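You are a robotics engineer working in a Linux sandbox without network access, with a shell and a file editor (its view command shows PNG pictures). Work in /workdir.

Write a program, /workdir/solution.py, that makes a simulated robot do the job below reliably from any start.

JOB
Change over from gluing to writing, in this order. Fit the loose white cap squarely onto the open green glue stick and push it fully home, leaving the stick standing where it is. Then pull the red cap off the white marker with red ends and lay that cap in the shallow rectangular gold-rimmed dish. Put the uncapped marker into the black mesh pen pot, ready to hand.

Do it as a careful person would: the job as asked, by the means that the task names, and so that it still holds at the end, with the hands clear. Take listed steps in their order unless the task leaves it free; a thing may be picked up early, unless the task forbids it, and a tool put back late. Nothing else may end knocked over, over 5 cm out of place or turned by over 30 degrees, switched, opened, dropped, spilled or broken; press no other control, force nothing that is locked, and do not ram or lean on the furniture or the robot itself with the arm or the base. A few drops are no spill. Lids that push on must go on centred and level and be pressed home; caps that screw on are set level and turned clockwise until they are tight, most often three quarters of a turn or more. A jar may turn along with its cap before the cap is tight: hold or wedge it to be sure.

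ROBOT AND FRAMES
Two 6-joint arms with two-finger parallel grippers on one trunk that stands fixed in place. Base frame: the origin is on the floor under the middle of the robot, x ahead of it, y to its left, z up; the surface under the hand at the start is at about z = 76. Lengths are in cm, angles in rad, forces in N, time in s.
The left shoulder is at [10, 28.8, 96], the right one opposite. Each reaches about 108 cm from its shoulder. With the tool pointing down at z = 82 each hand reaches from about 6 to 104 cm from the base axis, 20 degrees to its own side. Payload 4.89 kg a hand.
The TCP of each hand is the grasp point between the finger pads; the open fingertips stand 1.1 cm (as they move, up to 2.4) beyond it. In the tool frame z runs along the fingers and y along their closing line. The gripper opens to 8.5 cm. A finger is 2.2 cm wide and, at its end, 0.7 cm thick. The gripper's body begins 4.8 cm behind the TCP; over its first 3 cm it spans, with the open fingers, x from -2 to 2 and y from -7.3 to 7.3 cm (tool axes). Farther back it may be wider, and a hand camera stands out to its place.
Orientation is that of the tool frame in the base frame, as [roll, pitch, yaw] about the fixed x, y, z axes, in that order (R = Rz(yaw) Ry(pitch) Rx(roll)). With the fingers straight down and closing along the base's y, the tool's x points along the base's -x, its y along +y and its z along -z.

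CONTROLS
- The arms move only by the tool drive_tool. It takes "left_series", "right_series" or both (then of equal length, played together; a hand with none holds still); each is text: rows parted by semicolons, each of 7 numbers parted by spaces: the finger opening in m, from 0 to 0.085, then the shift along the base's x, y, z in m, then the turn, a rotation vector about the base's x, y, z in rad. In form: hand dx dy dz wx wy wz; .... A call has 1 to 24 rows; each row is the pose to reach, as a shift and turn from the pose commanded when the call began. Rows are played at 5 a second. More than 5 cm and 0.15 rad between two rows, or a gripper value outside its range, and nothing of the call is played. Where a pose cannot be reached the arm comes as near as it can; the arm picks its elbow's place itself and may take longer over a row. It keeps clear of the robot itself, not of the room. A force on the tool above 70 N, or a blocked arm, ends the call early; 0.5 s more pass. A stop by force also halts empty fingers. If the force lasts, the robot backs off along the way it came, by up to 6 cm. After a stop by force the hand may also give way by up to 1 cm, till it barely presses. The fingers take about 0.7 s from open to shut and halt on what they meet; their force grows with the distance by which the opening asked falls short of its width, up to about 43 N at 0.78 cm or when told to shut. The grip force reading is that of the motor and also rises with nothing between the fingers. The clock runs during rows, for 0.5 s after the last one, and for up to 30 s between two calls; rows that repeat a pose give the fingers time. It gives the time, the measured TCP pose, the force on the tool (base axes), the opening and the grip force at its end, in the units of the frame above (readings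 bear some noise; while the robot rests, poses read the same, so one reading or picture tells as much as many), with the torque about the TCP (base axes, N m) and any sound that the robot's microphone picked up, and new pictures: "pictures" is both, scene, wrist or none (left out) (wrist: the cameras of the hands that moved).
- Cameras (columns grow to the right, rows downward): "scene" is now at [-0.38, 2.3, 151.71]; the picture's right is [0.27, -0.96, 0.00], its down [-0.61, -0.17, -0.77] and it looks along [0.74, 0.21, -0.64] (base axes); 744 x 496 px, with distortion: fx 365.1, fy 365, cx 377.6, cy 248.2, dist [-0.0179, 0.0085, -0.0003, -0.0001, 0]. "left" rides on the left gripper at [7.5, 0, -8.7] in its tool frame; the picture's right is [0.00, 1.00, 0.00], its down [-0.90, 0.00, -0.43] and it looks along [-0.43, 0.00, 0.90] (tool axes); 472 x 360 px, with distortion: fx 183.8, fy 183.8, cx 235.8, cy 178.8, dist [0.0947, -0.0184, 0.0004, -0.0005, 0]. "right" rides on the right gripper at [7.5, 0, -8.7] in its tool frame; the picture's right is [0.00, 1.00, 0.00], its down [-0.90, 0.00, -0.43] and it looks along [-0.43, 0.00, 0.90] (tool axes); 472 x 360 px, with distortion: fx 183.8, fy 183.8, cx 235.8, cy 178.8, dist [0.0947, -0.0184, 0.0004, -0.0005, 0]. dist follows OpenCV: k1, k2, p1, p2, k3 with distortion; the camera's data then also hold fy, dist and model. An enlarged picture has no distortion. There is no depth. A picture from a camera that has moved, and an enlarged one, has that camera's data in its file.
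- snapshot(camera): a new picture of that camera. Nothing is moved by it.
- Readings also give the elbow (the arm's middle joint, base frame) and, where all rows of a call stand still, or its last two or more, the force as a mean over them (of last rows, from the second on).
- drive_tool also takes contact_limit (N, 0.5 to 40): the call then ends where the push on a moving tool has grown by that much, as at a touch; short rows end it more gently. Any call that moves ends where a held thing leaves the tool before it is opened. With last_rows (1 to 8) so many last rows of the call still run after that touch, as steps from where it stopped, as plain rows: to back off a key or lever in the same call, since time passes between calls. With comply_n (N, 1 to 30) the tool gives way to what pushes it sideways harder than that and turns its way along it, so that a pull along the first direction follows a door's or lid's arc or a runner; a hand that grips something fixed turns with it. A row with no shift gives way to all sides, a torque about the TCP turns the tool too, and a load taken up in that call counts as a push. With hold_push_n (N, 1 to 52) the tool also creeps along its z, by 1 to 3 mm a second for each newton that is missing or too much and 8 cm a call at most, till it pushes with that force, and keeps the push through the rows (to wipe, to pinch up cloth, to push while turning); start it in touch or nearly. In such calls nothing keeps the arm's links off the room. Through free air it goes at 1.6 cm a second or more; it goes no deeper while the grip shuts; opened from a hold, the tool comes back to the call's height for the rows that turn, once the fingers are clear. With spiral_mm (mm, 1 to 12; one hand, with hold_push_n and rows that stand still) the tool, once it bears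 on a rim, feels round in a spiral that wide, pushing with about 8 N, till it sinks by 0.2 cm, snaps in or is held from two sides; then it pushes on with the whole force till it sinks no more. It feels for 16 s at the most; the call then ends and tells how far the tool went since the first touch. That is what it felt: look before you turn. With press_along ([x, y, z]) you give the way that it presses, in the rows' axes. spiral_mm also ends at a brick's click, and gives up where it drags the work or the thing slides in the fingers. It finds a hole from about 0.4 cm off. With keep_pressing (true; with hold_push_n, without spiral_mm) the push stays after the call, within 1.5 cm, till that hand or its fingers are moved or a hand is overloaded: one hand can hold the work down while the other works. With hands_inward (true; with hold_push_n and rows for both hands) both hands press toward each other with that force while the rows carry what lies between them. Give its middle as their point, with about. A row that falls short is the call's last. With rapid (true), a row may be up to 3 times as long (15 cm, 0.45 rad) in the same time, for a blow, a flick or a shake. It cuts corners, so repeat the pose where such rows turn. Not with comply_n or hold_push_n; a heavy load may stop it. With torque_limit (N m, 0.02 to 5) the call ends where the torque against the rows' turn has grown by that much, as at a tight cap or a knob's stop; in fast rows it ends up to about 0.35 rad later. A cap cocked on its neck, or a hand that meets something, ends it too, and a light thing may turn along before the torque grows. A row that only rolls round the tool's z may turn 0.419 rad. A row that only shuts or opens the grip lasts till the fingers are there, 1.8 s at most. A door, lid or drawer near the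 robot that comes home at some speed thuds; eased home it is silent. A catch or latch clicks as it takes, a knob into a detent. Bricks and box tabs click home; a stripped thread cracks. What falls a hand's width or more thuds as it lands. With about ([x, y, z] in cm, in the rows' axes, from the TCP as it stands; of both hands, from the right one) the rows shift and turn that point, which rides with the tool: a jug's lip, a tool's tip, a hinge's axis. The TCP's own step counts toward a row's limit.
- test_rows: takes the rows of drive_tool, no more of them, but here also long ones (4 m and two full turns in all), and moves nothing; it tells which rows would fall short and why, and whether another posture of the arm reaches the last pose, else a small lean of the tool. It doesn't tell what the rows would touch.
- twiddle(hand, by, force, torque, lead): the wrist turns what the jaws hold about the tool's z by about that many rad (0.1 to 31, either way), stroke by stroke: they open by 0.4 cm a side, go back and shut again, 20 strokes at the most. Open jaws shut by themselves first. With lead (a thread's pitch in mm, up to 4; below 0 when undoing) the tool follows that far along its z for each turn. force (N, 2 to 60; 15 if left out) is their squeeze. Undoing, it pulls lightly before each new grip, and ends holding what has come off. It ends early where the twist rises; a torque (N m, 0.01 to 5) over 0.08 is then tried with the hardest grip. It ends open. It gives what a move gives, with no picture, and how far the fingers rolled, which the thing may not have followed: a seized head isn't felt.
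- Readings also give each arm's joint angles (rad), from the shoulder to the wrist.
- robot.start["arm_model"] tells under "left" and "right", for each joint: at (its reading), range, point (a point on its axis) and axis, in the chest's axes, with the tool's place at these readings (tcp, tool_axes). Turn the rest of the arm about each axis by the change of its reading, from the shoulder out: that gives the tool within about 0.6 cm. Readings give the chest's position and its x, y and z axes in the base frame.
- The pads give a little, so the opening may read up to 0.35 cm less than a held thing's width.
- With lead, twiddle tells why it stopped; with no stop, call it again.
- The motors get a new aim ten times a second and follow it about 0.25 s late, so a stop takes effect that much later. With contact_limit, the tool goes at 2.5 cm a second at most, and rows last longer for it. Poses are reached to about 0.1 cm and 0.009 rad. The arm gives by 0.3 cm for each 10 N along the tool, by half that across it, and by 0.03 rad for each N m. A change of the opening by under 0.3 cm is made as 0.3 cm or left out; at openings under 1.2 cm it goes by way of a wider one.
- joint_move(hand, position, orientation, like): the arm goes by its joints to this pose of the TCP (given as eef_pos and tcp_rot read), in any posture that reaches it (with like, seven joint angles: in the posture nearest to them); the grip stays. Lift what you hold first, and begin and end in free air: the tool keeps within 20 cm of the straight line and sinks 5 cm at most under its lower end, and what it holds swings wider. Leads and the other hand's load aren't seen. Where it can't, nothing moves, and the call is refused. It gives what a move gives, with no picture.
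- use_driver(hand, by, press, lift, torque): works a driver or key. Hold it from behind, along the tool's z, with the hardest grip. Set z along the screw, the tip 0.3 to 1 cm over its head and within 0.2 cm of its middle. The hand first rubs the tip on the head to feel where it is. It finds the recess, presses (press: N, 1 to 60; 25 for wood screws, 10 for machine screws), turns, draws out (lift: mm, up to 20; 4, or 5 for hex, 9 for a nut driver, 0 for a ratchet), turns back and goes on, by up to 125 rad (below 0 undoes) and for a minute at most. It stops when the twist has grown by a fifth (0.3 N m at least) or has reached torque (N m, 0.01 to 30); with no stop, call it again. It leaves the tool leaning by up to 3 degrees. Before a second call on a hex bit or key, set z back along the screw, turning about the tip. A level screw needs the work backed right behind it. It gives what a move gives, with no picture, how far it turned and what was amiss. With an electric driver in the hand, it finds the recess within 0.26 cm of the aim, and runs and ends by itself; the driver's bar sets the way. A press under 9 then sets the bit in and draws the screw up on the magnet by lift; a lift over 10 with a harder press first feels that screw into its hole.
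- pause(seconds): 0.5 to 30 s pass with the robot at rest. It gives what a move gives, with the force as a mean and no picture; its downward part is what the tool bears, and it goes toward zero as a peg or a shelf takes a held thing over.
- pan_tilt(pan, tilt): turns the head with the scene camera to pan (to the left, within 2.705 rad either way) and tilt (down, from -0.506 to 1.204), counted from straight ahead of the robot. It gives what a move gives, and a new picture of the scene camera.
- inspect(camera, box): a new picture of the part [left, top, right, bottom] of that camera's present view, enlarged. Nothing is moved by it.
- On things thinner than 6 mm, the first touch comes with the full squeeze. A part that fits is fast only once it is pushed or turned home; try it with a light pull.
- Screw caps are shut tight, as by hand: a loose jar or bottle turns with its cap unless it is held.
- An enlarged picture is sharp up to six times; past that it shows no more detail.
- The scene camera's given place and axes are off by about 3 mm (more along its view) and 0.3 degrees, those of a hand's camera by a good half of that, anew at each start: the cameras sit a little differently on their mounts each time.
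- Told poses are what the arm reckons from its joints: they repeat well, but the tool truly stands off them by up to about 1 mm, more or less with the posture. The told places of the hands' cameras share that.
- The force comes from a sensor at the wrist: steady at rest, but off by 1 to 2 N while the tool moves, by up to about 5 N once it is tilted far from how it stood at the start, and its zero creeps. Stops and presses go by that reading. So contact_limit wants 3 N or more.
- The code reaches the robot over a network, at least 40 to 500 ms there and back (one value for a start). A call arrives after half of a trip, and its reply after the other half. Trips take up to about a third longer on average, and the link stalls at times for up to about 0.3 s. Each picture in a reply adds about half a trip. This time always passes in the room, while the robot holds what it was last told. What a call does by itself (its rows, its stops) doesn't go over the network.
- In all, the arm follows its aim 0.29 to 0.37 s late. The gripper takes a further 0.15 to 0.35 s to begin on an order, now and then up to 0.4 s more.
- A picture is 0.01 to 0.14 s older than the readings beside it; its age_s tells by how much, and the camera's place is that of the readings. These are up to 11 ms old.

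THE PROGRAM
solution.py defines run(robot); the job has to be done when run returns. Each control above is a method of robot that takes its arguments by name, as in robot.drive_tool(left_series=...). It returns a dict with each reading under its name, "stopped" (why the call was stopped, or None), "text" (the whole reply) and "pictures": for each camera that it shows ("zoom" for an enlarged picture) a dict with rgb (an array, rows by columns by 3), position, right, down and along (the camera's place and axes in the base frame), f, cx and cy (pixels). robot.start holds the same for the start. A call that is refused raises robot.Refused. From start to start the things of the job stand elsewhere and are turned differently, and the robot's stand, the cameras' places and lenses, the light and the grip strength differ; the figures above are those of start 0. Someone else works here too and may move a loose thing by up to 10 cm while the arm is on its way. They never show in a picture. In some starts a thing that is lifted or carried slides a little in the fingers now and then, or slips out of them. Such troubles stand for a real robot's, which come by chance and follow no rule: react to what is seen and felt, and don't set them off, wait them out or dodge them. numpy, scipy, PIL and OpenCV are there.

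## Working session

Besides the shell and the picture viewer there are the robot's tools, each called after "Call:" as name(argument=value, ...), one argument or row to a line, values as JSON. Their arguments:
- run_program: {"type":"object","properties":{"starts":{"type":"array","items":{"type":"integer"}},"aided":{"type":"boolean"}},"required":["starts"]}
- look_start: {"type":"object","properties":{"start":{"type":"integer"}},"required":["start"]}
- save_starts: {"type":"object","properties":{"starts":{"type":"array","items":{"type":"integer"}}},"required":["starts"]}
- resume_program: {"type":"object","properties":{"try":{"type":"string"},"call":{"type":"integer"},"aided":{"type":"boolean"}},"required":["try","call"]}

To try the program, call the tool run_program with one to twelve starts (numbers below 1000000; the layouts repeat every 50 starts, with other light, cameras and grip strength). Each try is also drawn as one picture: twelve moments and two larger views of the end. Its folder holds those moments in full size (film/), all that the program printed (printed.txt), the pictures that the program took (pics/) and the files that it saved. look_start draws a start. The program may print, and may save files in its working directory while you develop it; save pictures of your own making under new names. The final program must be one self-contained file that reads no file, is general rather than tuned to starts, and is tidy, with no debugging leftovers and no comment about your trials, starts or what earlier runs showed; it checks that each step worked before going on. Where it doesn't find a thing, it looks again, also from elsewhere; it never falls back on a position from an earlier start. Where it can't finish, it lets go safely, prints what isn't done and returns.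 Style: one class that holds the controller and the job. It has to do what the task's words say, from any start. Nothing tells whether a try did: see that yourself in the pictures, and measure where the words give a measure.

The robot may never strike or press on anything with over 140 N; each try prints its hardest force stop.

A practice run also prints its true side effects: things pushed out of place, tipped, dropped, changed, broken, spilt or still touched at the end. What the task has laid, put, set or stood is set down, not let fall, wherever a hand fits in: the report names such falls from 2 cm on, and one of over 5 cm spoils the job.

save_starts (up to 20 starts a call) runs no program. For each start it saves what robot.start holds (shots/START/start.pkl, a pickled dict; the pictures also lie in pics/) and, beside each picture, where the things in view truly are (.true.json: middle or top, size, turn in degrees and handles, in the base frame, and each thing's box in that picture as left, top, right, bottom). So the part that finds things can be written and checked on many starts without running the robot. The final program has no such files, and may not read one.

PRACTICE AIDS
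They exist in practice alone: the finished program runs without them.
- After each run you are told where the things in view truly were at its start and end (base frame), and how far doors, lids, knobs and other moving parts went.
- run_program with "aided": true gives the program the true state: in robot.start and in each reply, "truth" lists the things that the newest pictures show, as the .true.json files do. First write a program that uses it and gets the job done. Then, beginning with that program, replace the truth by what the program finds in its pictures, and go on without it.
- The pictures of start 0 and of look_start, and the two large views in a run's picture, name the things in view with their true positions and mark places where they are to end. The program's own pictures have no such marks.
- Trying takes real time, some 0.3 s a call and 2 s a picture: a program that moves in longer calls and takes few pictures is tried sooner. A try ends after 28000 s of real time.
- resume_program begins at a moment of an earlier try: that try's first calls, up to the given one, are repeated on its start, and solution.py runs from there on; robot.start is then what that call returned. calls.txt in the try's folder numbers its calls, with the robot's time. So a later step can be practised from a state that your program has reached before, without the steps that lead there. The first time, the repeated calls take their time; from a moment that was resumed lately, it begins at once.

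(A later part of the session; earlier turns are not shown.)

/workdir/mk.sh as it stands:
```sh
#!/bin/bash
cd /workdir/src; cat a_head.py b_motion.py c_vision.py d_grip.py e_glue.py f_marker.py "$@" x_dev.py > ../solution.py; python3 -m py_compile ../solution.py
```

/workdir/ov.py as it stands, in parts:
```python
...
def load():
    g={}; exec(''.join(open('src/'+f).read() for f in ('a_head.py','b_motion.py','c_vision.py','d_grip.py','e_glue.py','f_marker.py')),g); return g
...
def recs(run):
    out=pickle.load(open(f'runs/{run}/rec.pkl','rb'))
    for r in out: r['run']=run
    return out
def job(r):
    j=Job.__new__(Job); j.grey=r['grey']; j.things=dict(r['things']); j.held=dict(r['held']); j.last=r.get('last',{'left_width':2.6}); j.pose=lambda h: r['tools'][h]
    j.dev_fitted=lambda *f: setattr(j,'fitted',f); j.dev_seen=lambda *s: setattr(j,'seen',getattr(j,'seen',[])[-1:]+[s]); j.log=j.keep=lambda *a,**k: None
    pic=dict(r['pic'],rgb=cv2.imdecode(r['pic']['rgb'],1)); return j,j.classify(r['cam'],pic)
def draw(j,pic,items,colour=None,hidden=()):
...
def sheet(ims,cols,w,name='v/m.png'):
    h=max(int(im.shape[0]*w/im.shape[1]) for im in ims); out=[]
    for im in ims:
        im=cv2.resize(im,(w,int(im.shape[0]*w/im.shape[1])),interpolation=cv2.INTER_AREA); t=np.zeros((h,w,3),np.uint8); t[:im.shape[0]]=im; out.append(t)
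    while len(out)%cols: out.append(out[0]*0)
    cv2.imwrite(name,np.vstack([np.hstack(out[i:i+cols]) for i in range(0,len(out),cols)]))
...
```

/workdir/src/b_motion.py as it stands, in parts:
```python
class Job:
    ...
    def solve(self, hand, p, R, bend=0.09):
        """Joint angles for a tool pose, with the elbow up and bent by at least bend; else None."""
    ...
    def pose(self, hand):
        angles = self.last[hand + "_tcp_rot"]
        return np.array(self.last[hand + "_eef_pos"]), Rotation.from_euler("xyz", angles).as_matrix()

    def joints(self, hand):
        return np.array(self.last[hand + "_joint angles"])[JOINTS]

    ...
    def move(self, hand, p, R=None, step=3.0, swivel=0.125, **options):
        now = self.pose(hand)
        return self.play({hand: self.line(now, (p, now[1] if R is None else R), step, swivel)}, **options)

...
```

Call:
run_program(
  starts=[513,514,515,516,518,519,520,521,522,523,524,525],
  aided=true,
)

```text
start 513: the program ran to its end; ended at 421 s after 251 calls; force stops 0; side effects: none; picture: runs/066_start513/film.png
truly, at the start (base frame, cm): glue stick middle [70.1, 33.1, 80.1], turned -44.0 degrees; red marker middle [70.1, 4.1, 76.8], turned 0.0 degrees; gold-rimmed dish middle [125.8, -4.3, 77.1], turned -90.0 degrees; pen pot middle [72.2, -34.6, 80.9], turned 90.0 degrees; glue stick cap middle [72.0, 22.0, 77.3], turned -90.0 degrees
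truly, at the end (base frame, cm): glue stick middle [70.2, 33.1, 80.1], turned -44.0 degrees; red marker middle [66.0, -0.1, 76.7], turned -29.0 degrees; gold-rimmed dish middle [125.8, -4.3, 77.1], turned -90.0 degrees; pen pot middle [72.2, -34.6, 80.9], turned 90.0 degrees
truly, parts that move: swing-out ruler turns from 0 (shut) to 90 (open) degrees: 0 at the start, 0 to 0 on the way, 0 at the end; trimmer rail turns from 0 (shut) to 100 (open) degrees: -0 at the start, -0 to -0 on the way, -0 at the end; tape runner cover turns from 0 (shut) to 105 (open) degrees: -0 at the start, -0 to -0 on the way, -0 at the end; width stop slides from 0 (shut) to 90 (open) mm: 0 at the start, 0 to 0 on the way, 0 at the end; blue ink pad lid turns from 0 (shut) to 150 (open) degrees: -0 at the start, -0 to -0 on the way, -0 at the end
Trouble: the red cap is not in the dish
Trouble: the red cap is not in the dish
Trouble: the red cap is not in the dish
Trouble: the red cap is not in the dish
Trouble: the red cap is not in the dish
Trouble: the red cap is not in the dish
Trouble: the red cap is not in the dish
Trouble: the red cap is not in the dish
Trouble: the red cap is not in the dish
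Trouble: the red cap is not in the dish
Trouble: the red cap is not in the dish
Trouble: the red cap is not in the dish
Trouble: the red cap is not in the dish
Trouble: the red cap is not in the dish
Trouble: the red cap is not in the dish
Not done: lay the marker's red cap in the dish; put the uncapped marker into the pen pot

start 514: the program ran to its end; ended at 267 s after 126 calls; force stops 0; side effects: none; picture: runs/066_start514/film.png
truly, at the start (base frame, cm): glue stick middle [59.5, 7.9, 80.1], turned 2.0 degrees; red marker middle [70.1, 14.1, 76.8], turned 0.0 degrees; gold-rimmed dish middle [125.8, 5.7, 77.1], turned -90.0 degrees; pen pot middle [76.7, -13.2, 80.9], turned -31.0 degrees; glue stick cap middle [72.0, 32.0, 77.3], turned -90.0 degrees; red marker cap middle [70.2, 19.4, 76.8], turned 0.0 degrees
truly, at the end (base frame, cm): glue stick middle [59.6, 7.9, 80.1], turned 2.0 degrees; red marker middle [77.6, -15.0, 82.3], turned 82.0 degrees; gold-rimmed dish middle [125.8, 5.7, 77.1], turned -90.0 degrees; pen pot middle [76.7, -13.2, 80.9], turned -31.0 degrees
truly, parts that move: swing-out ruler turns from 0 (shut) to 90 (open) degrees: 0 at the start, 0 to 0 on the way, 0 at the end; trimmer rail turns from 0 (shut) to 100 (open) degrees: -0 at the start, -0 to -0 on the way, -0 at the end; width stop slides from 0 (shut) to 90 (open) mm: 0 at the start, 0 to 0 on the way, 0 at the end
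Trouble: the bare marker slipped out of the fingers
Trouble: the left arm falls short
Trouble: the left arm falls short
Trouble: the left arm falls short
Trouble: the left arm falls short
Trouble: the left arm falls short
Trouble: the left arm falls short
Trouble: the left arm falls short
Trouble: the left arm falls short
Trouble: the left arm falls short
Trouble: the left arm falls short
Trouble: the left arm falls short
Done.

start 515: the program ran to its end; ended at 208 s after 110 calls; force stops 0; side effects: none; picture: runs/066_start515/film.png
truly, at the start (base frame, cm): glue stick middle [71.4, 5.7, 80.1], turned 46.0 degrees; red marker middle [65.1, 9.1, 76.8], turned 0.0 degrees; gold-rimmed dish middle [120.8, 0.7, 77.1], turned -90.0 degrees; pen pot middle [77.9, -41.5, 80.9], turned 117.0 degrees; glue stick cap middle [67.0, 27.0, 77.3], turned -90.0 degrees; red marker cap middle [65.2, 14.4, 76.8], turned 0.0 degrees; orange wheel-print strip middle [95.6, 38.5, 76.5], its own corners [[87.5, 44.6, 76.4], [102.3, 30.8, 76.5], [103.8, 32.5, 76.5], [89.0, 46.3, 76.4]], 100% lying open; big sheet of black cardstock middle [95.2, 30.2, 76.6], its own corners [[89.8, 47.1, 76.4], [77.6, 32.7, 76.3], [100.6, 13.4, 77.7], [112.8, 27.7, 76.5]], 100% lying open
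truly, at the end (base frame, cm): glue stick middle [71.5, 5.7, 80.1], turned 46.0 degrees; red marker middle [79.4, -41.5, 82.1], turned -153.0 degrees; gold-rimmed dish middle [120.8, 0.7, 77.1], turned -90.0 degrees; pen pot middle [77.9, -41.5, 80.9], turned 117.0 degrees
truly, parts that move: swing-out ruler turns from 0 (shut) to 90 (open) degrees: 0 at the start, 0 to 0 on the way, 0 at the end; trimmer rail turns from 0 (shut) to 100 (open) degrees: -0 at the start, -0 to -0 on the way, -0 at the end; red ink pad lid turns from 0 (shut) to 150 (open) degrees: -0 at the start, -0 to -0 on the way, -0 at the end; width stop slides from 0 (shut) to 90 (open) mm: 0 at the start, 0 to 0 on the way, 0 at the end; blue ink pad lid turns from 0 (shut) to 150 (open) degrees: -0 at the start, -0 to -0 on the way, -0 at the end
Trouble: the bare marker slipped out of the fingers
Done.

start 516: the program ran to its end; ended at 260 s after 111 calls; force stops 0; side effects: none; picture: runs/066_start516/film.png
truly, at the start (base frame, cm): glue stick middle [57.2, 32.4, 80.1], turned 74.0 degrees; red marker middle [65.1, 9.1, 76.8], turned 0.0 degrees; gold-rimmed dish middle [120.8, 0.7, 77.1], turned -90.0 degrees; pen pot middle [66.1, -30.7, 80.9], turned 173.0 degrees; glue stick cap middle [67.0, 27.0, 77.3], turned -90.0 degrees; red marker cap middle [65.2, 14.4, 76.8], turned 0.0 degrees
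truly, at the end (base frame, cm): glue stick middle [57.3, 32.5, 80.1], turned 74.0 degrees; red marker middle [64.5, -30.5, 82.2], turned 26.0 degrees; gold-rimmed dish middle [120.8, 0.7, 77.1], turned -90.0 degrees; pen pot middle [66.1, -30.7, 80.9], turned 173.0 degrees
truly, parts that move: swing-out ruler turns from 0 (shut) to 90 (open) degrees: 0 at the start, 0 to 0 on the way, 0 at the end; trimmer rail turns from 0 (shut) to 100 (open) degrees: -0 at the start, -0 to -0 on the way, -0 at the end; width stop slides from 0 (shut) to 90 (open) mm: 0 at the start, 0 to 0 on the way, 0 at the end
Done.

start 518: the program ran to its end; ended at 275 s after 134 calls; force stops 0; side effects: none; picture: runs/066_start518/film.png
truly, at the start (base frame, cm): glue stick middle [57.2, 18.2, 80.1], turned -94.0 degrees; red marker middle [65.1, 9.1, 76.8], turned 0.0 degrees; gold-rimmed dish middle [120.8, 0.7, 77.1], turned -90.0 degrees; pen pot middle [58.5, -10.7, 80.9], turned -35.0 degrees; glue stick cap middle [67.0, 27.0, 77.3], turned -90.0 degrees; red marker cap middle [65.2, 14.4, 76.8], turned 0.0 degrees
truly, at the end (base frame, cm): glue stick middle [57.3, 18.2, 80.1], turned -95.0 degrees; red marker middle [57.1, -11.3, 82.1], turned -121.0 degrees; gold-rimmed dish middle [120.8, 0.7, 77.1], turned -90.0 degrees; pen pot middle [58.5, -10.7, 80.9], turned -35.0 degrees
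truly, parts that move: swing-out ruler turns from 0 (shut) to 90 (open) degrees: 0 at the start, 0 to 0 on the way, 0 at the end; trimmer rail turns from 0 (shut) to 100 (open) degrees: -0 at the start, -0 to -0 on the way, -0 at the end; tape runner cover turns from 0 (shut) to 105 (open) degrees: -0 at the start, -0 to -0 on the way, -0 at the end; width stop slides from 0 (shut) to 90 (open) mm: 0 at the start, 0 to 0 on the way, 0 at the end
Trouble: the marker slipped out of the fingers
Done.

start 519: the program ran to its end; ended at 257 s after 122 calls; force stops 0; side effects: none; picture: runs/066_start519/film.png
truly, at the start (base frame, cm): glue stick middle [59.9, 12.8, 80.1], turned -42.0 degrees; red marker middle [70.1, 9.1, 76.8], turned 0.0 degrees; gold-rimmed dish middle [125.8, 0.7, 77.1], turned -90.0 degrees; pen pot middle [75.6, -39.8, 80.9], turned 80.0 degrees; glue stick cap middle [72.0, 27.0, 77.3], turned -90.0 degrees; red marker cap middle [70.2, 14.4, 76.8], turned 0.0 degrees
truly, at the end (base frame, cm): glue stick middle [60.0, 12.8, 80.1], turned -43.0 degrees; red marker middle [76.0, -39.8, 81.5], turned 7.0 degrees; gold-rimmed dish middle [125.8, 0.7, 77.1], turned -90.0 degrees; pen pot middle [75.8, -40.0, 80.9], turned 80.0 degrees
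truly, parts that move: swing-out ruler turns from 0 (shut) to 90 (open) degrees: 0 at the start, 0 to 0 on the way, 0 at the end; trimmer rail turns from 0 (shut) to 100 (open) degrees: -0 at the start, -0 to -0 on the way, -0 at the end; width stop slides from 0 (shut) to 90 (open) mm: 0 at the start, 0 to 0 on the way, 0 at the end
Done.

start 520: the program ran to its end; ended at 214 s after 109 calls; force stops 0; side effects: none; picture: runs/066_start520/film.png
truly, at the start (base frame, cm): glue stick middle [62.1, -8.4, 80.1], turned -111.0 degrees; red marker middle [70.1, 4.1, 76.8], turned 0.0 degrees; gold-rimmed dish middle [125.8, -4.3, 77.1], turned -90.0 degrees; pen pot middle [80.8, -41.0, 80.9], turned -153.0 degrees; glue stick cap middle [72.0, 22.0, 77.3], turned -90.0 degrees; red marker cap middle [70.2, 9.4, 76.8], turned 0.0 degrees
truly, at the end (base frame, cm): glue stick middle [62.4, -8.5, 80.1], turned -111.0 degrees; red marker middle [81.0, -41.0, 81.5], turned -154.0 degrees; gold-rimmed dish middle [125.8, -4.3, 77.1], turned -90.0 degrees; pen pot middle [80.8, -41.1, 80.9], turned -153.0 degrees
truly, parts that move: swing-out ruler turns from 0 (shut) to 90 (open) degrees: 0 at the start, 0 to 0 on the way, 0 at the end; trimmer rail turns from 0 (shut) to 100 (open) degrees: -0 at the start, -0 to -0 on the way, -0 at the end; blue ink pad lid turns from 0 (shut) to 150 (open) degrees: -0 at the start, -0 to -0 on the way, -0 at the end; tape runner cover turns from 0 (shut) to 105 (open) degrees: -0 at the start, -0 to -0 on the way, -0 at the end; width stop slides from 0 (shut) to 90 (open) mm: 0 at the start, 0 to 0 on the way, 0 at the end
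Done.

start 521: the program ran to its end; ended at 212 s after 109 calls; force stops 0; side effects: none; picture: runs/066_start521/film.png
truly, at the start (base frame, cm): glue stick middle [55.3, 12.6, 80.1], turned 14.0 degrees; red marker middle [70.1, 14.1, 76.8], turned 0.0 degrees; gold-rimmed dish middle [125.8, 5.7, 77.1], turned -90.0 degrees; pen pot middle [73.7, -43.1, 80.9], turned 113.0 degrees; glue stick cap middle [72.0, 32.0, 77.3], turned -90.0 degrees; red marker cap middle [70.2, 19.4, 76.8], turned 0.0 degrees; brown chipboard tag middle [96.0, -26.0, 76.1], turned -83.0 degrees
truly, at the end (base frame, cm): glue stick middle [55.4, 12.6, 80.1], turned 13.0 degrees; red marker middle [74.0, -43.3, 81.5], turned -17.0 degrees; gold-rimmed dish middle [125.8, 5.7, 77.1], turned -90.0 degrees; pen pot middle [73.8, -43.3, 80.9], turned 113.0 degrees
truly, parts that move: swing-out ruler turns from 0 (shut) to 90 (open) degrees: 0 at the start, 0 to 0 on the way, 0 at the end; trimmer rail turns from 0 (shut) to 100 (open) degrees: -0 at the start, -0 to -0 on the way, -0 at the end; width stop slides from 0 (shut) to 90 (open) mm: 0 at the start, 0 to 0 on the way, 0 at the end; blue ink pad lid turns from 0 (shut) to 150 (open) degrees: -0 at the start, -0 to -0 on the way, -0 at the end
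Done.

start 522: the program ran to its end; ended at 289 s after 127 calls; force stops 0; side effects: none; picture: runs/066_start522/film.png
truly, at the start (base frame, cm): glue stick middle [61.6, 29.6, 80.1], turned -38.0 degrees; red marker middle [70.1, 9.1, 76.8], turned 0.0 degrees; gold-rimmed dish middle [125.8, 0.7, 77.1], turned -90.0 degrees; pen pot middle [64.3, -12.7, 80.9], turned 67.0 degrees; red marker cap middle [70.2, 14.4, 76.8], turned 0.0 degrees
truly, at the end (base frame, cm): glue stick middle [61.7, 29.6, 80.1], turned -38.0 degrees; red marker middle [62.9, -13.2, 82.2], turned 149.0 degrees; gold-rimmed dish middle [125.8, 0.7, 77.1], turned -90.0 degrees; pen pot middle [64.3, -12.7, 80.9], turned 67.0 degrees
truly, parts that move: swing-out ruler turns from 0 (shut) to 90 (open) degrees: 0 at the start, 0 to 0 on the way, 0 at the end; trimmer rail turns from 0 (shut) to 100 (open) degrees: -0 at the start, -0 to -0 on the way, -0 at the end; width stop slides from 0 (shut) to 90 (open) mm: 0 at the start, 0 to 0 on the way, 0 at the end
Done.

start 523: the program ran to its end; ended at 193 s after 105 calls; force stops 0; side effects: none; picture: runs/066_start523/film.png
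truly, at the start (base frame, cm): glue stick middle [63.2, 32.6, 80.1], turned -152.0 degrees; red marker middle [65.1, 4.1, 76.8], turned 0.0 degrees; gold-rimmed dish middle [120.8, -4.3, 77.1], turned -90.0 degrees; pen pot middle [54.5, -28.8, 80.9], turned -146.0 degrees; glue stick cap middle [67.0, 22.0, 77.3], turned -90.0 degrees; red marker cap middle [65.2, 9.4, 76.8], turned 0.0 degrees
truly, at the end (base frame, cm): glue stick middle [63.3, 32.6, 80.1], turned -153.0 degrees; red marker middle [55.5, -27.7, 82.2], turned -126.0 degrees; gold-rimmed dish middle [120.8, -4.3, 77.1], turned -90.0 degrees; pen pot middle [54.5, -28.8, 80.9], turned -146.0 degrees
truly, parts that move: swing-out ruler turns from 0 (shut) to 90 (open) degrees: 0 at the start, 0 to 0 on the way, 0 at the end; trimmer rail turns from 0 (shut) to 100 (open) degrees: -0 at the start, -0 to -0 on the way, -0 at the end; tape runner cover turns from 0 (shut) to 105 (open) degrees: -0 at the start, -0 to -0 on the way, -0 at the end; width stop slides from 0 (shut) to 90 (open) mm: 0 at the start, 0 to 0 on the way, 0 at the end
Done.

start 524: the program ran to its end; ended at 206 s after 106 calls; force stops 0; side effects: none; picture: runs/066_start524/film.png
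truly, at the start (base frame, cm): glue stick middle [44.4, 13.5, 80.1], turned 60.0 degrees; red marker middle [60.1, 9.1, 76.8], turned 0.0 degrees; gold-rimmed dish middle [115.8, 0.7, 77.1], turned -90.0 degrees; pen pot middle [50.7, -35.1, 80.9], turned 179.0 degrees; glue stick cap middle [62.0, 27.0, 77.3], turned -90.0 degrees; red marker cap middle [60.2, 14.4, 76.8], turned 0.0 degrees
truly, at the end (base frame, cm): glue stick middle [44.5, 13.5, 80.1], turned 59.0 degrees; red marker middle [50.8, -35.2, 81.5], turned -153.0 degrees; gold-rimmed dish middle [115.8, 0.7, 77.1], turned -90.0 degrees; pen pot middle [50.7, -35.1, 80.9], turned 179.0 degrees
truly, parts that move: swing-out ruler turns from 0 (shut) to 90 (open) degrees: 0 at the start, 0 to 0 on the way, 0 at the end; trimmer rail turns from 0 (shut) to 100 (open) degrees: -0 at the start, -0 to -0 on the way, -0 at the end; tape runner cover turns from 0 (shut) to 105 (open) degrees: -0 at the start, -0 to -0 on the way, -0 at the end; width stop slides from 0 (shut) to 90 (open) mm: 0 at the start, 0 to 0 on the way, 0 at the end
Done.

start 525: the program ran to its end; ended at 251 s after 117 calls; force stops 0; side effects: none; picture: runs/066_start525/film.png
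truly, at the start (base frame, cm): glue stick middle [60.5, 22.6, 80.1], turned 52.0 degrees; red marker middle [65.1, 4.1, 76.8], turned 0.0 degrees; gold-rimmed dish middle [120.8, -4.3, 77.1], turned -90.0 degrees; pen pot middle [75.6, -41.5, 80.9], turned 114.0 degrees; glue stick cap middle [67.0, 22.0, 77.3], turned -90.0 degrees; red marker cap middle [65.2, 9.4, 76.8], turned 0.0 degrees
truly, at the end (base frame, cm): glue stick middle [60.5, 22.6, 80.1], turned 56.0 degrees; red marker middle [76.7, -42.8, 82.3], turned -82.0 degrees; gold-rimmed dish middle [120.8, -4.3, 77.1], turned -90.0 degrees; pen pot middle [75.6, -41.5, 80.9], turned 114.0 degrees
truly, parts that move: swing-out ruler turns from 0 (shut) to 90 (open) degrees: 0 at the start, 0 to 0 on the way, 0 at the end; trimmer rail turns from 0 (shut) to 100 (open) degrees: -0 at the start, -0 to -0 on the way, -0 at the end; blue ink pad lid turns from 0 (shut) to 150 (open) degrees: -0 at the start, -0 to -0 on the way, -0 at the end; tape runner cover turns from 0 (shut) to 105 (open) degrees: -0 at the start, -0 to -0 on the way, -0 at the end; width stop slides from 0 (shut) to 90 (open) mm: 0 at the start, 0 to 0 on the way, 0 at the end
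Done.
```

```bash
cd /workdir && ./sm.sh 066; grep -l EXCEPTION runs/066*/log.txt
```

```text
== 066_start513: 23 touch 0.12; right 0.6 0.45; gap 1.07; lane 17/1.9; stri (-0.2 2.1 78.80) 71; q 0.76; 88 inset -0.13; 88 TROUBLE the red cap is not in the dish; q 0.75; 99 inset -0.14; 99 TROUBLE the red cap is not in the dish; q 0.76; 110 inset -0.10; 110 TROUBLE the red cap is not in the dish; q 0.76; 121 inset -0.25; 121 TROUBLE the red cap is not in the dish; q 0.76; 132 inset -0.10; 132 TROUBLE the red cap is not in the dish; q 0.75; 143 inset -0.15; 143 TROUBLE the red cap is not in the dish; q 0.76; 154 inset -0.10; 154 TROUBLE the red cap is not in the dish; q 0.76; 165 inset -0.11; 165 TROUBLE the red cap is not in the dish; q 0.75; 176 inset -0.12; 176 TROUBLE the red cap is not in the dish; q 0.76; 187 inset -0.14; 187 TROUBLE the red cap is not in the dish; q 0.76; 198 inset -0.16; 198 TROUBLE the red cap is not in the dish; q 0.74; 209 inset -0.07; 209 TROUBLE the red cap is not in the di
== 066_start514: 23 touch 0.08; left 0.6 0.35; gap 1.14; lane 13/3.1; stri (2.9 2.9 77.40) 90; q 0.85; 89 inset 2.78; 90 TROUBLE the bare marker slipped out of the fingers; 92 short 2.83; 92 TROUBLE the left arm falls short; 94 short 5.26; 94 TROUBLE the left arm falls short; 96 short 5.37; 96 TROUBLE the left arm falls short; 98 short 5.27; 98 TROUBLE the left arm falls short; 100 short 5.21; 100 TROUBLE the left arm falls short; 102 short 5.45; 102 TROUBLE the left arm falls short; 104 short 5.37; 104 TROUBLE the left arm falls short; 106 short 5.27; 106 TROUBLE the left arm falls short; 108 short 5.34; 108 TROUBLE the left arm falls short; 110 short 5.35; 110 TROUBLE the left arm falls short; 112 short 5.34; 112 TROUBLE the left arm falls short; in pot 0.0267
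== 066_start515: 19 hold lid m0.49 q0.8 e0.1; 23 touch -0.08; right 1.8 0.35; gap 1.14; lane 15/3.5; stri; q 0.82; 89 inset 2.80; 95 TROUBLE the bare marker slipped out of the fingers; in pot 0.0265
== 066_start516: 23 touch -0.07; 33 dish scene q 0.46 s 13 REJ e13.0; left 1.8 0.35; gap 1.07; lane 15/3.5; stri (3.5 3.3 77.40) 90; q 0.84; 92 inset 3.31; 99 pot floor -0.51; in pot 0.0260
== 066_start518: 23 touch 0.07; 33 dish scene q 0.49 s 18 REJ e13.4; right 1.8 0.35; 52 TROUBLE the marker slipped out of the fingers; right 1.8 0.35; gap 1.07; lane 15/3.5; stri; q 0.82; 117 inset 3.24; 119 hold bare m0.45 q1.0 e0.1; 123 pot floor -0.34; in pot 0.0255
== 066_start519: 23 touch 0.16; 33 dish scene q 0.43 s 7 REJ e13.8; 34 dish scene q 0.57 s 32 REJ e16.2; 35 dish scene q 0.34 s 24 REJ e6.6; left 0.6 0.35; gap 1.06; lane 12/1.7; stri (1.5 1.9 78.30) 123; q 0.84; 95 glide room 0.3; push (3.5 3.1 77.60) 98; 96 glide room 0.3; q 0.87; 103 inset 3.04; 110 pot floor -0.08; in pot 0.0263
== 066_start520: 11 lid scene q 0.09 s -4 REJ e0.0; 24 touch -0.02; right 0.6 0.45; gap 1.14; 79 dish right q 0.65 s 139 e0.6; lane 11/2.1; 81 dish right q 0.63 s 146 e0.5; stri; 88 dish right q 0.60 s 150 e0.6; 91 dish right q 0.63 s 149 e0.5; q 0.70; 92 inset 2.27; 98 pot floor -0.48; in pot 0.0253
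== 066_start521: 23 touch 0.09; 33 dish scene q 0.29 s 44 REJ e28.6; left 0.6 0.35; gap 1.14; lane 13/3.0; stri (2.5 2.6 77.40) 90; q 0.84; 90 inset 2.03; 97 pot floor -0.35; in pot 0.0268
== 066_start522: 9 pot scene q 0.13 s 3 REJ e51.9; 24 touch 0.09; left 0.6 0.35; gap 1.06; lane 14/1.8; stri (2.2 2.7 78.10) 114; q 0.82; push (3.0 2.8 77.70) 101; q 0.85; 106 inset 2.53; 108 hold bare m0.90 q0.9 e0.1; 115 pot floor -0.16; in pot 0.0252
== 066_start523: 23 touch 0.07; right 1.8 0.35; gap 1.07; lane 15/3.5; stri; q 0.83; 88 inset 3.01; 94 pot floor -0.40; in pot 0.0261
== 066_start524: 23 touch 0.07; 33 dish scene q 0.50 s 17 REJ e13.4; right 1.8 0.35; gap 1.07; lane 15/3.5; stri; q 0.80; 89 inset 3.36; 95 pot floor -0.28; in pot 0.0249
== 066_start525: 22 touch 0.08; 32 dish scene q 0.60 s 88 e3.6; left 1.8 0.35; gap 1.07; lane 15/3.5; stri (2.5 3.1 77.40) 90; q 0.84; 90 inset 2.42; 107 pot floor -0.26; in pot 0.0227
```

```bash
cd /workdir && sed -n '/^ *5[5-9] /,/^ 99 /p' runs/066_start513/log.txt | cut -c1-200 | head -50; echo; sed -n '/^ 89 /,$p' runs/066_start514/log.txt | cut -c1-200 | head -14; cat ov.py | head -30; python3 - <<'EOF'
import pickle
R=pickle.load(open('/workdir/runs/066_start513/rec.pkl','rb'))
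print([(i,r['tag'],r['n']) for i,r in enumerate(R) if 70<r['n']<92])
EOF
```

```text
 58  120 take right marker w 1.4 F 37.6 [ 0.07  0.03 -0.01] tilt 90
 59  120 hold right marker moved 0.00 q 1.00 (0.10 -0.10) [ 0.37 -0.    1.84] ang 25.6 err [ 0.07  0.03 -0.01] tilt 90
 61  122 hold right marker moved 0.00 q 0.93 (0.10 -0.10) [ 0.37 -0.    1.84] ang 25.6 err [ 0.12  0.09 -0.02] tilt 90
 63  126 take left marker w 1.84 F 38.1 [-0.03  0.13 -0.02] tilt 90
 64  127      heard: pop
 66  129 gap after told 1.14 true 1.07 w 1.84 1.4
 70  138 hover 92
 73  145 hold right bare marker moved 0.00 q 1.00 (0.15 -0.15) [ 0.37 -0.    1.84] ang 25.6 err [0.05 0.06 0.02] tilt 90
 74  145 nose 1.60
 75  145 measure dish right q 0.73 s 132 z [0. 0. 1.]  [-0.04  0.08  0.  ] tilt 0
 75  145 lane 17.0 1.8642578125 [120.17  -9.93  78.  ] [ 5.64  0.   12.84]
 77  150 measure dish right q 0.71 s 149 z [0. 0. 1.]  [-0.    0.07  0.  ] tilt 0
 78  152 over nib (1.8 2.8 80.52) cap (1.8 2.7 79.90) 124 -120.0 mk 107 
 79  157 stripped nib (-1.5 1.9 80.92) cap (-0.2 2.1 78.80) 71 -46.0 mk 107 
 81  159 hold right bare marker moved 0.00 q 1.00 (0.15 -0.20) [ 0.37 -0.    1.84] ang 25.6 err [ 0.06  0.11 -0.  ] tilt 107
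 82  159 nose 0.40
 84  161 measure dish right q 0.72 s 143 z [0. 0. 1.]  [ 0.01 -0.01  0.  ] tilt 0
 87  164 measure dish right q 0.74 s 144 z [0. 0. 1.]  [-0.07  0.11  0.  ] tilt 0
 88  164 cap q 0.76 s 172 [0.95 0.15 0.28] [-0.    0.07 -0.27] tilt 71
 88  164 lip [118.38 -10.28  77.55] -1.7178340787255078
 88  164 inset -0.13 [119.98 -10.03  78.53]
 88  164 TROUBLE the red cap is not in the dish
 90  172 hover 92
 92  174 hold right bare marker moved 0.00 q 1.00 (0.15 -0.15) [ 0.37 -0.    1.84] ang 25.6 err [0.05 0.04 0.02] tilt 89
 93  174 nose 0.30
 95  177 measure dish right q 0.72 s 144 z [0. 0. 1.]  [0.02 0.03 0.  ] tilt 0
 98  181 measure dish right q 0.75 s 144 z [0. 0. 1.]  [-0.06  0.09  0.  ] tilt 0
 99  181 cap q 0.75 s 172 [0.94 0.15 0.3 ] [ 0.01  0.08 -0.27] tilt 71

 89  194 cap q 0.85 s 203 [ 0.96 -0.27 -0.02] notruth
 89  194 lip [121.41  11.36  77.03] 1.0222249091179387
 89  194 inset 2.78 [123.17  10.86  77.47]
 90  208     stopped in row 22 (left hand): the held thing left the tool; the commanded pose is now the heard: thud
 90  208 TROUBLE the bare marker slipped out of the fingers
 92  211 short 2.83
 92  211 TROUBLE the left arm falls short
 94  214 short 5.26
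 94  214 TROUBLE the left arm falls short
 96  217 short 5.37
 96  217 TROUBLE the left arm falls short
 98  220 short 5.27
 98  220 TROUBLE the left arm falls short
100  222 short 5.21
import sys,pickle,cv2,numpy as np
def load():
    g={}; exec(''.join(open('src/'+f).read() for f in ('a_head.py','b_motion.py','c_vision.py','d_grip.py','e_glue.py','f_marker.py')),g); return g
G=load(); globals().update({k:v for k,v in G.items() if not k.startswith('__')})
NAMES = {'stick': 'glue stick', 'capped stick': 'glue stick', 'lid': 'glue stick cap', 'marker': 'red marker', 'bare marker': 'red marker','cap': 'red marker cap', 'pot': 'pen pot', 'pencil': 'pencil', 'capped pencil': 'pencil', 'dish': 'gold-rimmed dish'}
MID = {'stick': 4.15, 'capped stick': 4.15, 'lid': 1.35, 'marker': 6.1, 'bare marker': 6.1, 'cap': 1.85, 'pot': 4.9, 'pencil': 8.6, 'capped pencil': 8.6, 'dish': -0.9}
np.set_printoptions(precision=2,suppress=True,linewidth=170)
def recs(run):
    out=pickle.load(open(f'runs/{run}/rec.pkl','rb'))
    for r in out: r['run']=run
    return out
def job(r):
    j=Job.__new__(Job); j.grey=r['grey']; j.things=dict(r['things']); j.held=dict(r['held']); j.last=r.get('last',{'left_width':2.6}); j.pose=lambda h: r['tools'][h]
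    j.dev_fitted=lambda *f: setattr(j,'fitted',f); j.dev_seen=lambda *s: setattr(j,'seen',getattr(j,'seen',[])[-1:]+[s]); j.log=j.keep=lambda *a,**k: None
    pic=dict(r['pic'],rgb=cv2.imdecode(r['pic']['rgb'],1)); return j,j.classify(r['cam'],pic)
def draw(j,pic,items,colour=None,hidden=()):
    im=(255*(pic['rgb'][...,::-1]/255.)**0.7).astype(np.uint8).copy()
    for name,pose in items:
        if name in('dish','pot'):
            h=cv2.convexHull(np.round(16*project(pic,j.outline(name,pose))).astype(np.int32)); cv2.polylines(im,[h],True,(0,255,0),1,cv2.LINE_AA,4)
        else:
            for u in project(pic,j.edges(name,pose,pic,hidden)[0]@pose[1].T+pose[0]): cv2.circle(im,tuple(int(v) for v in np.round(16*u)),14,(0,0,255) if 'mark' not in name and name!='cap' else (0,255,0),-1,cv2.LINE_AA,4)
    if colour:
        c=np.clip(pic['colours'][colour]*127+128,0,255).astype(np.uint8); im=np.hstack([im,np.dstack([c]*3)])
    return im
def err(r,name,pose):
    t=r['T'].get(NAMES[name]); return None if t is None else pose[0]+MID[name]*pose[1][:,2]-t['centre']
def sheet(ims,cols,w,name='v/m.png'):
    h=max(int(im.shape[0]*w/im.shape[1]) for im in ims); out=[]
    for im in ims:
[(23, 'hold', 73), (24, 'nose', 74), (25, 'measure', 75), (26, 'measure', 77), (27, 'hold', 81), (28, 'nose', 82), (29, 'measure', 84), (30, 'measure', 87), (31, 'pair', 88), (32, 'pair', 88), (33, 'cap', 88)]
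```

```bash
cd /workdir && python3 - <<'EOF'
from ov import *
R=recs('066_start513')
ims=[]
for i in (24,26,31,32):
    j,p=job(R[i]); ims.append(draw(j,p,R[33]['items'] if i>30 else []))
sheet(ims,2,560)
import pickle
S=pickle.load(open('runs/066_start514/states.pkl','rb'))
print(open('runs/066_start514/calls.txt').read().split('\n')[88:96])
r=[r for r in recs('066_start514') if r['n']>112][0]; print(r['n'],r['tools'])
EOF
grep -h "^ *[0-9]* *[0-9]* over nib" runs/06[1456]*/log.txt | wc -l; for d in runs/06[1456]*; do echo -n "${d#runs/} "; grep -E " lane | over nib| stripped nib" $d/log.txt | head -3 | cut -c10- | sed -E 's/\[.*//; s/ mk.*//; s/(\.[0-9]{2})[0-9]+/\1/g' | tr '\n' ' '; grep "hold (" $d/log.txt | tail -1 | sed -E "s/.*', //" ; done
```

```text
['89 195.3 s inspect', '90 207.8 s drive_tool', '91 209.6 s drive_tool', '92 211.2 s drive_tool', '93 212.7 s drive_tool', '94 214.0 s drive_tool', '95 215.5 s drive_tool', '96 216.9 s drive_tool']
118 {'left': (array([ 36.02,  65.94, 112.08]), array([[-1., -0., -0.],
       [-0.,  1., -0.],
       [ 0., -0., -1.]])), 'right': (array([ 36.07, -66.  , 111.94]), array([[-1.  , -0.01, -0.01],
       [-0.01,  1.  ,  0.  ],
       [ 0.01,  0.  , -1.  ]]))}
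38
061_start307 lane 14.99 3.5  over nib (3.7 3.1 80.41) cap (3.9 3.1 79.80) 122 -178.0 stripped nib (-1.2 1.8 81.03) cap (3.8 3.1 77.40) 90 -108.0 1.8, 0.35)
061_start327 lane 14.99 3.5  over nib (3.3 3.3 80.56) cap (3.5 3.4 79.90) 122 -176.0 stripped nib (-1.5 1.7 81.10) cap (3.4 3.4 77.40) 90 -107.0 1.8, 0.35)
061_start331 lane 14.99 3.5  over nib (3.2 3.4 80.53) cap (3.3 3.3 80.20) 115 -166.0 stripped nib (-1.6 2.0 81.03) cap (2.5 2.9 77.40) 90 -100.0 1.8, 0.35)
061_start336 lane 14.99 3.5  over nib (3.3 3.5 80.54) cap (3.5 3.5 80.00) 122 -170.0 stripped nib (-1.4 1.9 81.09) cap (2.7 3.3 77.40) 90 -105.0 1.8, 0.35)
061_start356 lane 12.00 2.73  over nib (3.0 2.7 80.46) cap (3.3 2.7 79.50) 119 -115.0 stripped nib (-1.1 1.7 81.00) cap None 0.6, 0.35)
061_start372 lane 11.0 1.44  over nib (1.6 2.4 80.50) cap (1.8 2.6 80.00) 113 -106.0 stripped nib (-1.1 1.6 80.98) cap (1.3 2.1 78.40) 126 -143.0 0.6, 0.35)
061_start383 lane 16.0 1.76  over nib (1.8 2.7 80.53) cap (1.8 2.7 80.00) 123 -112.0 stripped nib (-1.3 1.8 80.96) cap (2.0 2.6 78.10) 116 -107.0 0.6, 0.45)
061_start69 lane 11.0 1.83  over nib (1.9 2.9 80.49) cap (2.0 2.9 80.10) 110 -161.0 stripped nib (-1.3 1.8 81.05) cap (1.3 1.6 78.30) 126 -144.0 0.6, 0.35)
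064_start126 lane 12.00 2.92  over nib (3.0 3.5 80.46) cap None stripped nib (-1.2 2.4 80.98) cap None 0.6, 0.35)
064_start17 lane 12.00 2.07  over nib (2.0 2.7 80.58) cap (2.2 2.8 80.00) 119 -175.0 stripped nib (-1.5 1.8 81.03) cap (1.4 1.7 78.30) 125 -141.0 0.6, 0.35)
064_start188 lane 14.99 3.5  over nib (3.4 3.4 80.48) cap (3.4 3.4 80.10) 116 -107.0 stripped nib (-1.4 1.9 80.96) cap None 1.8, 0.35)
064_start226 lane 12.00 2.96  over nib (3.0 3.2 80.54) cap None stripped nib (-1.3 1.9 80.93) cap None 0.6, 0.35)
064_start3 lane 14.99 3.5  over nib (3.5 3.2 80.52) cap (3.7 3.4 80.00) 120 -112.0 stripped nib (-1.2 1.6 81.10) cap None 1.8, 0.35)
064_start33 lane 16.0 1.51  over nib (2.0 2.6 80.44) cap (2.0 2.7 79.80) 121 -115.0 stripped nib (-0.9 1.6 81.07) cap None 0.6, 0.45)
065_start500 lane 14.99 3.5  over nib (3.6 3.6 80.41) cap (3.6 3.4 80.00) 121 -177.0 stripped nib (-1.1 2.0 81.05) cap (2.5 3.1 77.40) 90 -105.0 1.8, 0.35)
065_start501 lane 12.00 1.72  over nib (2.0 2.8 80.50) cap (2.2 2.9 79.90) 117 -169.0 stripped nib (-1.2 1.8 80.87) cap (1.7 2.5 78.20) 120 -148.0 0.6, 0.35)
065_start502 lane 14.0 3.18  over nib (3.2 3.1 80.47) cap (3.2 3.3 79.90) 120 -106.0 stripped nib (-1.2 1.5 81.02) cap (1.6 2.5 78.20) 121 -111.0 1.8, 0.35)
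065_start503 lane 14.99 3.5  over nib (3.4 3.2 80.58) cap (3.5 3.3 80.00) 122 -109.0 stripped nib (-1.3 1.6 81.09) cap (3.3 3.2 77.40) 90 -68.0 1.8, 0.35)
065_start504 lane 14.99 3.5  over nib (3.5 2.9 80.51) cap (3.6 2.9 79.90) 123 -157.0 stripped nib (-1.4 1.5 80.97) cap (3.5 3.1 77.40) 90 -106.0 1.8, 0.35)
065_start505 lane 14.99 3.5  over nib (3.8 3.3 80.48) cap (3.9 3.3 79.80) 121 -113.0 stripped nib (-0.9 1.5 81.13) cap None 1.8, 0.35)
065_start506 lane 13.0 2.87  over nib (2.9 2.9 80.50) cap (2.9 3.0 80.00) 117 -113.0 stripped nib (-1.3 1.8 81.07) cap (2.5 2.7 77.40) 90 -70.0 0.6, 0.35)
065_start507 lane 14.99 3.5  over nib (3.7 3.1 80.50) cap (4.0 3.0 80.00) 121 -112.0 stripped nib (-1.1 1.8 80.94) cap (2.1 2.6 78.10) 112 -113.0 1.8, 0.45)
065_start508 lane 12.00 2.24  over nib (2.3 2.5 80.45) cap (2.6 2.6 80.00) 113 -112.0 stripped nib (-1.3 1.9 81.08) cap (1.7 2.2 78.20) 119 -126.0 0.6, 0.55)
065_start509 lane 14.99 3.5  over nib (3.5 3.2 80.63) cap (3.5 3.1 80.10) 121 -170.0 stripped nib (-1.3 1.8 81.07) cap (3.4 3.3 77.40) 90 -105.0 1.8, 0.35)
065_start510 lane 13.0 1.74  over nib (1.9 2.8 80.51) cap (2.0 3.0 79.80) 121 -151.0 stripped nib (-1.3 1.9 81.02) cap (2.0 2.9 78.10) 115 -146.0 0.6, 0.35)
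065_start512 lane 13.0 1.63  over nib (1.7 2.4 80.48) cap (1.8 2.6 79.90) 118 -111.0 stripped nib (-1.4 1.7 81.01) cap None 0.6, 0.55)
066_start513 lane 17.0 1.86  over nib (1.8 2.8 80.52) cap (1.8 2.7 79.90) 124 -120.0 stripped nib (-1.5 1.9 80.92) cap (-0.2 2.1 78.80) 71 -46.0 0.6, 0.45)
066_start514 lane 13.0 3.07  over nib (3.3 2.9 80.50) cap (3.4 2.9 79.80) 120 -164.0 stripped nib (-1.2 1.6 80.95) cap (2.9 2.9 77.40) 90 -106.0 0.6, 0.35)
066_start515 lane 14.99 3.5  over nib (3.6 3.3 80.51) cap (3.8 3.3 79.90) 121 -117.0 stripped nib (-1.1 1.7 80.95) cap None 1.8, 0.35)
066_start516 lane 14.99 3.5  over nib (3.5 3.6 80.54) cap (3.6 3.5 80.00) 121 -178.0 stripped nib (-1.3 1.9 81.00) cap (3.5 3.3 77.40) 90 -109.0 1.8, 0.35)
066_start518 lane 14.99 3.5  over nib (3.5 3.3 80.58) cap (3.6 3.4 80.00) 121 -119.0 stripped nib (-1.2 1.6 80.99) cap None 1.8, 0.35)
066_start519 lane 12.00 1.70  over nib (2.0 2.8 80.57) cap (2.2 2.8 80.00) 113 -164.0 stripped nib (-1.1 1.9 80.87) cap (1.5 1.9 78.30) 123 -143.0 0.6, 0.35)
066_start520 lane 11.0 2.08  over nib (2.7 2.9 80.58) cap (2.6 3.0 80.00) 117 -118.0 stripped nib (-0.8 2.1 80.95) cap None 0.6, 0.45)
066_start521 lane 13.0 3.01  over nib (3.3 3.1 80.47) cap (3.4 3.0 79.80) 120 -164.0 stripped nib (-1.1 1.9 81.10) cap (2.5 2.6 77.40) 90 -102.0 0.6, 0.35)
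066_start522 lane 14.0 1.77  over nib (1.8 2.9 80.49) cap (2.0 3.0 79.70) 123 -170.0 stripped nib (-1.3 1.7 80.96) cap (2.2 2.7 78.10) 114 -143.0 0.6, 0.35)
066_start523 lane 14.99 3.5  over nib (3.4 3.3 80.45) cap (3.4 3.3 79.90) 122 -113.0 stripped nib (-1.5 1.9 81.02) cap None 1.8, 0.35)
066_start524 lane 14.99 3.5  over nib (3.8 3.5 80.53) cap (3.9 3.6 79.90) 121 -111.0 stripped nib (-1.0 1.8 80.98) cap None 1.8, 0.35)
066_start525 lane 14.99 3.5  over nib (3.3 3.6 80.57) cap (3.6 3.6 79.90) 122 175.0 stripped nib (-1.4 1.8 80.99) cap (2.5 3.1 77.40) 90 -105.0 1.8, 0.35)
```

View /workdir/v/m.png

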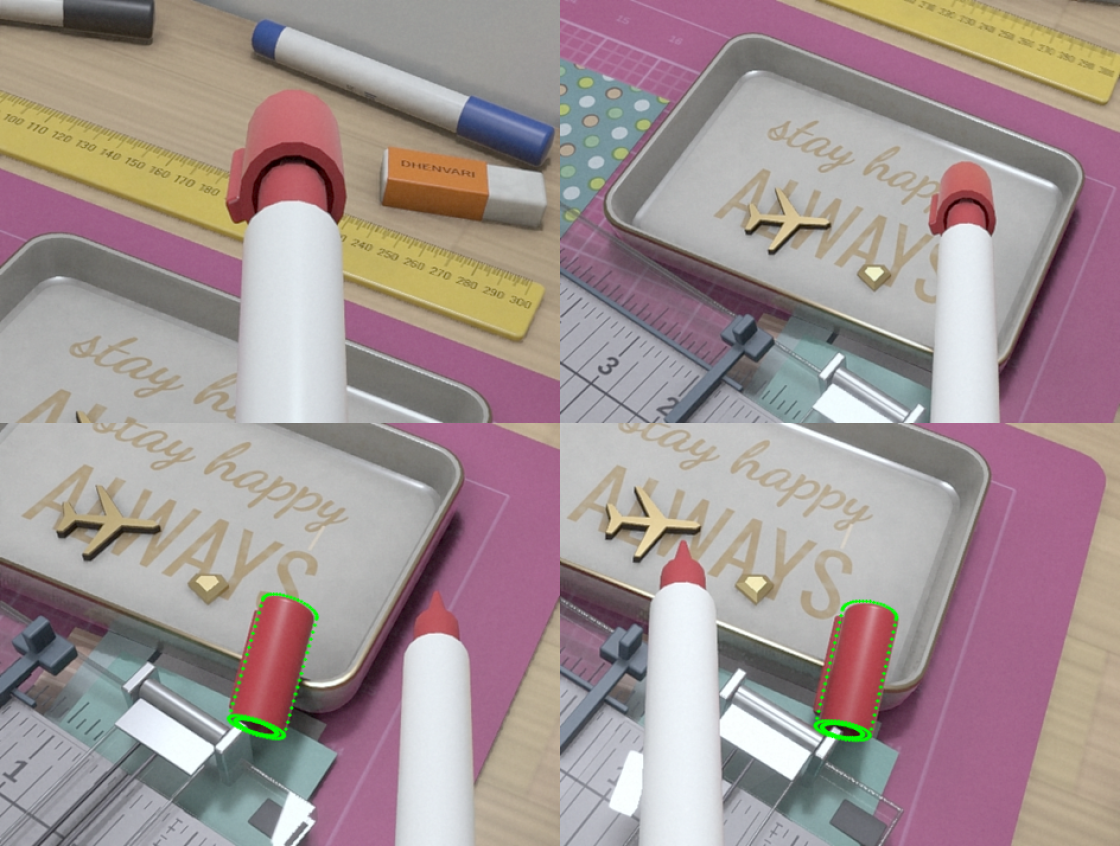

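```bash
cd /workdir && cat rs.sh src/t_ex.py; grep -hE "cap q .*\] tilt" runs/06[1-6]*/log.txt | sed -E 's/.*\] \[(.*)\] tilt (.*)/\1 \2/' | python3 -c "
import sys,numpy as np
a=np.array([[float(x) for x in l.split()] for l in sys.stdin]); print(len(a)); 
for lo,hi in((0,85),(85,95),(95,110),(110,140)):
    b=a[(a[:,3]>=lo)&(a[:,3]<hi)]; print(lo,hi,len(b),b[:,:3].mean(0).round(2),b[:,:3].std(0).round(2),b[:,2].min(),b[:,2].max())"
cat > src/t_ex.py <<'EOF'

    def run(self):
        print(self.pose('left'), self.joints('left'), self.solve('left', *self.pose('left')))
        p, R = self.pose('left')
        print([self.solve('left', p - d * R[:, 2], R) for d in (2, 4, 6)])
        try: self.move('left', p - 6 * R[:, 2], step=2.0)
        except Trouble as t: print(t)
        print(self.last['text'][:700])
EOF
./rs.sh t_ex.py 066_start514 91
```

```text
#!/bin/bash
# rs.sh SRCFILE RUN CALL : build solution.py that resumes with the job's state of that moment
cd /workdir; ./mk.sh $1; python3 - "$2" "$3" <<'P'
import sys,pickle,base64
st=pickle.load(open('runs/%s/states.pkl'%sys.argv[1],'rb'))[int(sys.argv[2])]
s=open('solution.py').read().replace('STATE = None','STATE = %r'%base64.b64encode(st).decode()); open('solution.py','w').write(s)
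P

    def run(self):
        hand = "right"
        p, R, ahead = self.scoop_pose()
        print(p, self.pose(hand)[0], np.round(self.solve(hand, p, R), 2), np.round(self.chain(hand, self.solve(hand, p, R))[2]))
        print([l for l in self.move(hand, p - 6 * ahead + 1.5 * Z, R, step=1.5, may_stop=True)["text"].splitlines() if "reach" in l or "right_j" in l], self.pose(hand)[0])
45
0 85 15 [-0.    0.07 -0.27] [0.03 0.02 0.04] -0.34 -0.2
85 95 14 [-0.01 -0.09  0.03] [0.13 0.13 0.09] -0.19 0.13<string>:5: RuntimeWarning: Mean of empty slice.
numpy/_core/_methods.py:136: RuntimeWarning: invalid value encountered in divide
  ret = um.true_divide(
numpy/_core/_methods.py:222: RuntimeWarning: Degrees of freedom <= 0 for slice
  ret = _var(a, axis=axis, dtype=dtype, out=out, ddof=ddof,
numpy/_core/_methods.py:180: RuntimeWarning: invalid value encountered in divide
  arrmean = um.true_divide(arrmean, div, out=arrmean,
numpy/_core/_methods.py:211: RuntimeWarning: invalid value encountered in divide
  ret = um.true_divide(
Traceback (most recent call last):
  File "<string>", line 5, in <module>
    b=a[(a[:,3]>=lo)&(a[:,3]<hi)]; print(lo,hi,len(b),b[:,:3].mean(0).round(2),b[:,:3].std(0).round(2),b[:,2].min(),b[:,2].max())
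                                                                                                       ~~~~~~~~~~^^
ValueError: zero-size array to reduction operation minimum which has no identity
```

Call:
resume_program(
  try="066_start514",
  call=91,
  aided=true,
)

```text
start 514: the program ran to its end; ended at 211 s after 1 calls; force stops 0; side effects: none; picture: runs/067_start514/film.png
truly, at the start (base frame, cm): glue stick middle [59.5, 7.9, 80.1], turned 2.0 degrees; red marker middle [70.1, 14.1, 76.8], turned 0.0 degrees; gold-rimmed dish middle [125.8, 5.7, 77.1], turned -90.0 degrees; pen pot middle [76.7, -13.2, 80.9], turned -31.0 degrees; glue stick cap middle [72.0, 32.0, 77.3], turned -90.0 degrees; red marker cap middle [70.2, 19.4, 76.8], turned 0.0 degrees
truly, at the end (base frame, cm): glue stick middle [59.6, 7.9, 80.1], turned 2.0 degrees; red marker middle [77.6, -15.0, 82.3], turned 82.0 degrees; gold-rimmed dish middle [125.8, 5.7, 77.1], turned -90.0 degrees; pen pot middle [76.7, -13.2, 80.9], turned -31.0 degrees; glue stick cap middle [59.6, 7.9, 84.0], turned -121.0 degrees; gold button middle [92.8, -3.9, 76.8], turned -56.0 degrees; gold button middle [93.6, -2.0, 77.4], turned 97.0 degrees; gold button middle [93.9, -1.0, 77.1], turned 46.0 degrees; gold button middle [93.5, 0.1, 76.8], turned -90.0 degrees; clear charm box middle [96.5, -2.9, 77.6], turned -102.0 degrees; gold button middle [96.2, -1.5, 77.1], turned 80.0 degrees; gold button middle [98.6, -5.2, 76.8], turned 29.0 degrees; brown chipboard tag middle [96.0, -26.0, 76.1], turned -83.0 degrees; gold button middle [97.0, -0.7, 76.8], turned -5.0 degrees; trimmer rail middle [99.3, 5.8, 77.8], turned to -0.0 degrees (shut 0.0, open 100.0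); white chipboard tag middle [96.0, -36.0, 76.1], turned -99.0 degrees
truly, parts that move: swing-out ruler turns from 0 (shut) to 90 (open) degrees: 0 at the start, 0 to 0 on the way, 0 at the end; trimmer rail turns from 0 (shut) to 100 (open) degrees: -0 at the start, -0 to -0 on the way, -0 at the end; width stop slides from 0 (shut) to 90 (open) mm: 0 at the start, 0 to 0 on the way, 0 at the end
(array([ 75.39, -12.79, 102.56]), array([[-0.41, -0.86,  0.29],
       [-0.84,  0.48,  0.24],
       [-0.34, -0.15, -0.93]])) [0.61 1.09 0.27 1.46 1.94 1.69] [0.61 1.09 0.27 1.47 1.94 1.69]
[array([0.62, 1.13, 0.13, 1.36, 1.94, 1.69]), None, None]
the left arm falls short
time_s: 211.1
left_eef_pos: [74.39, -13.53, 105.49]
left_tcp_rot: [-2.981, 0.349, -2.024]
left_wrist_force: [0.7, -0.3, -2.0]
left_ft_torque: [0.1, -0.01, 0.06]
left_width: 1.99
left_grasp_force: 0.1
left_joint angles: [0.628, 1.166, 0.0, 0.037, 1.309, 1.939, 1.698]
left_elbow: [37.2, 18.5, 112.79]
left hand out of reach, approached as far as the arm can: row 3 (row 3: joint 3 at its end (1 is at the shoulder); short by 0.7 cm and 0.0 rad)
right_eef_pos: [36.04, -66.0, 111.92]
right_tcp_rot: [3.14, -0.009, -3.136]
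right_wrist_force: [0.7, 0.1, -0.4]
right_ft_torque: [-0.02, 0.1, -0.02]
right_width: 3.59
right_grasp_force: 0.1
right_joint angles: [-1.025, -0.309, 0.0, 1.887, 1.573, 1.578, -1.
```

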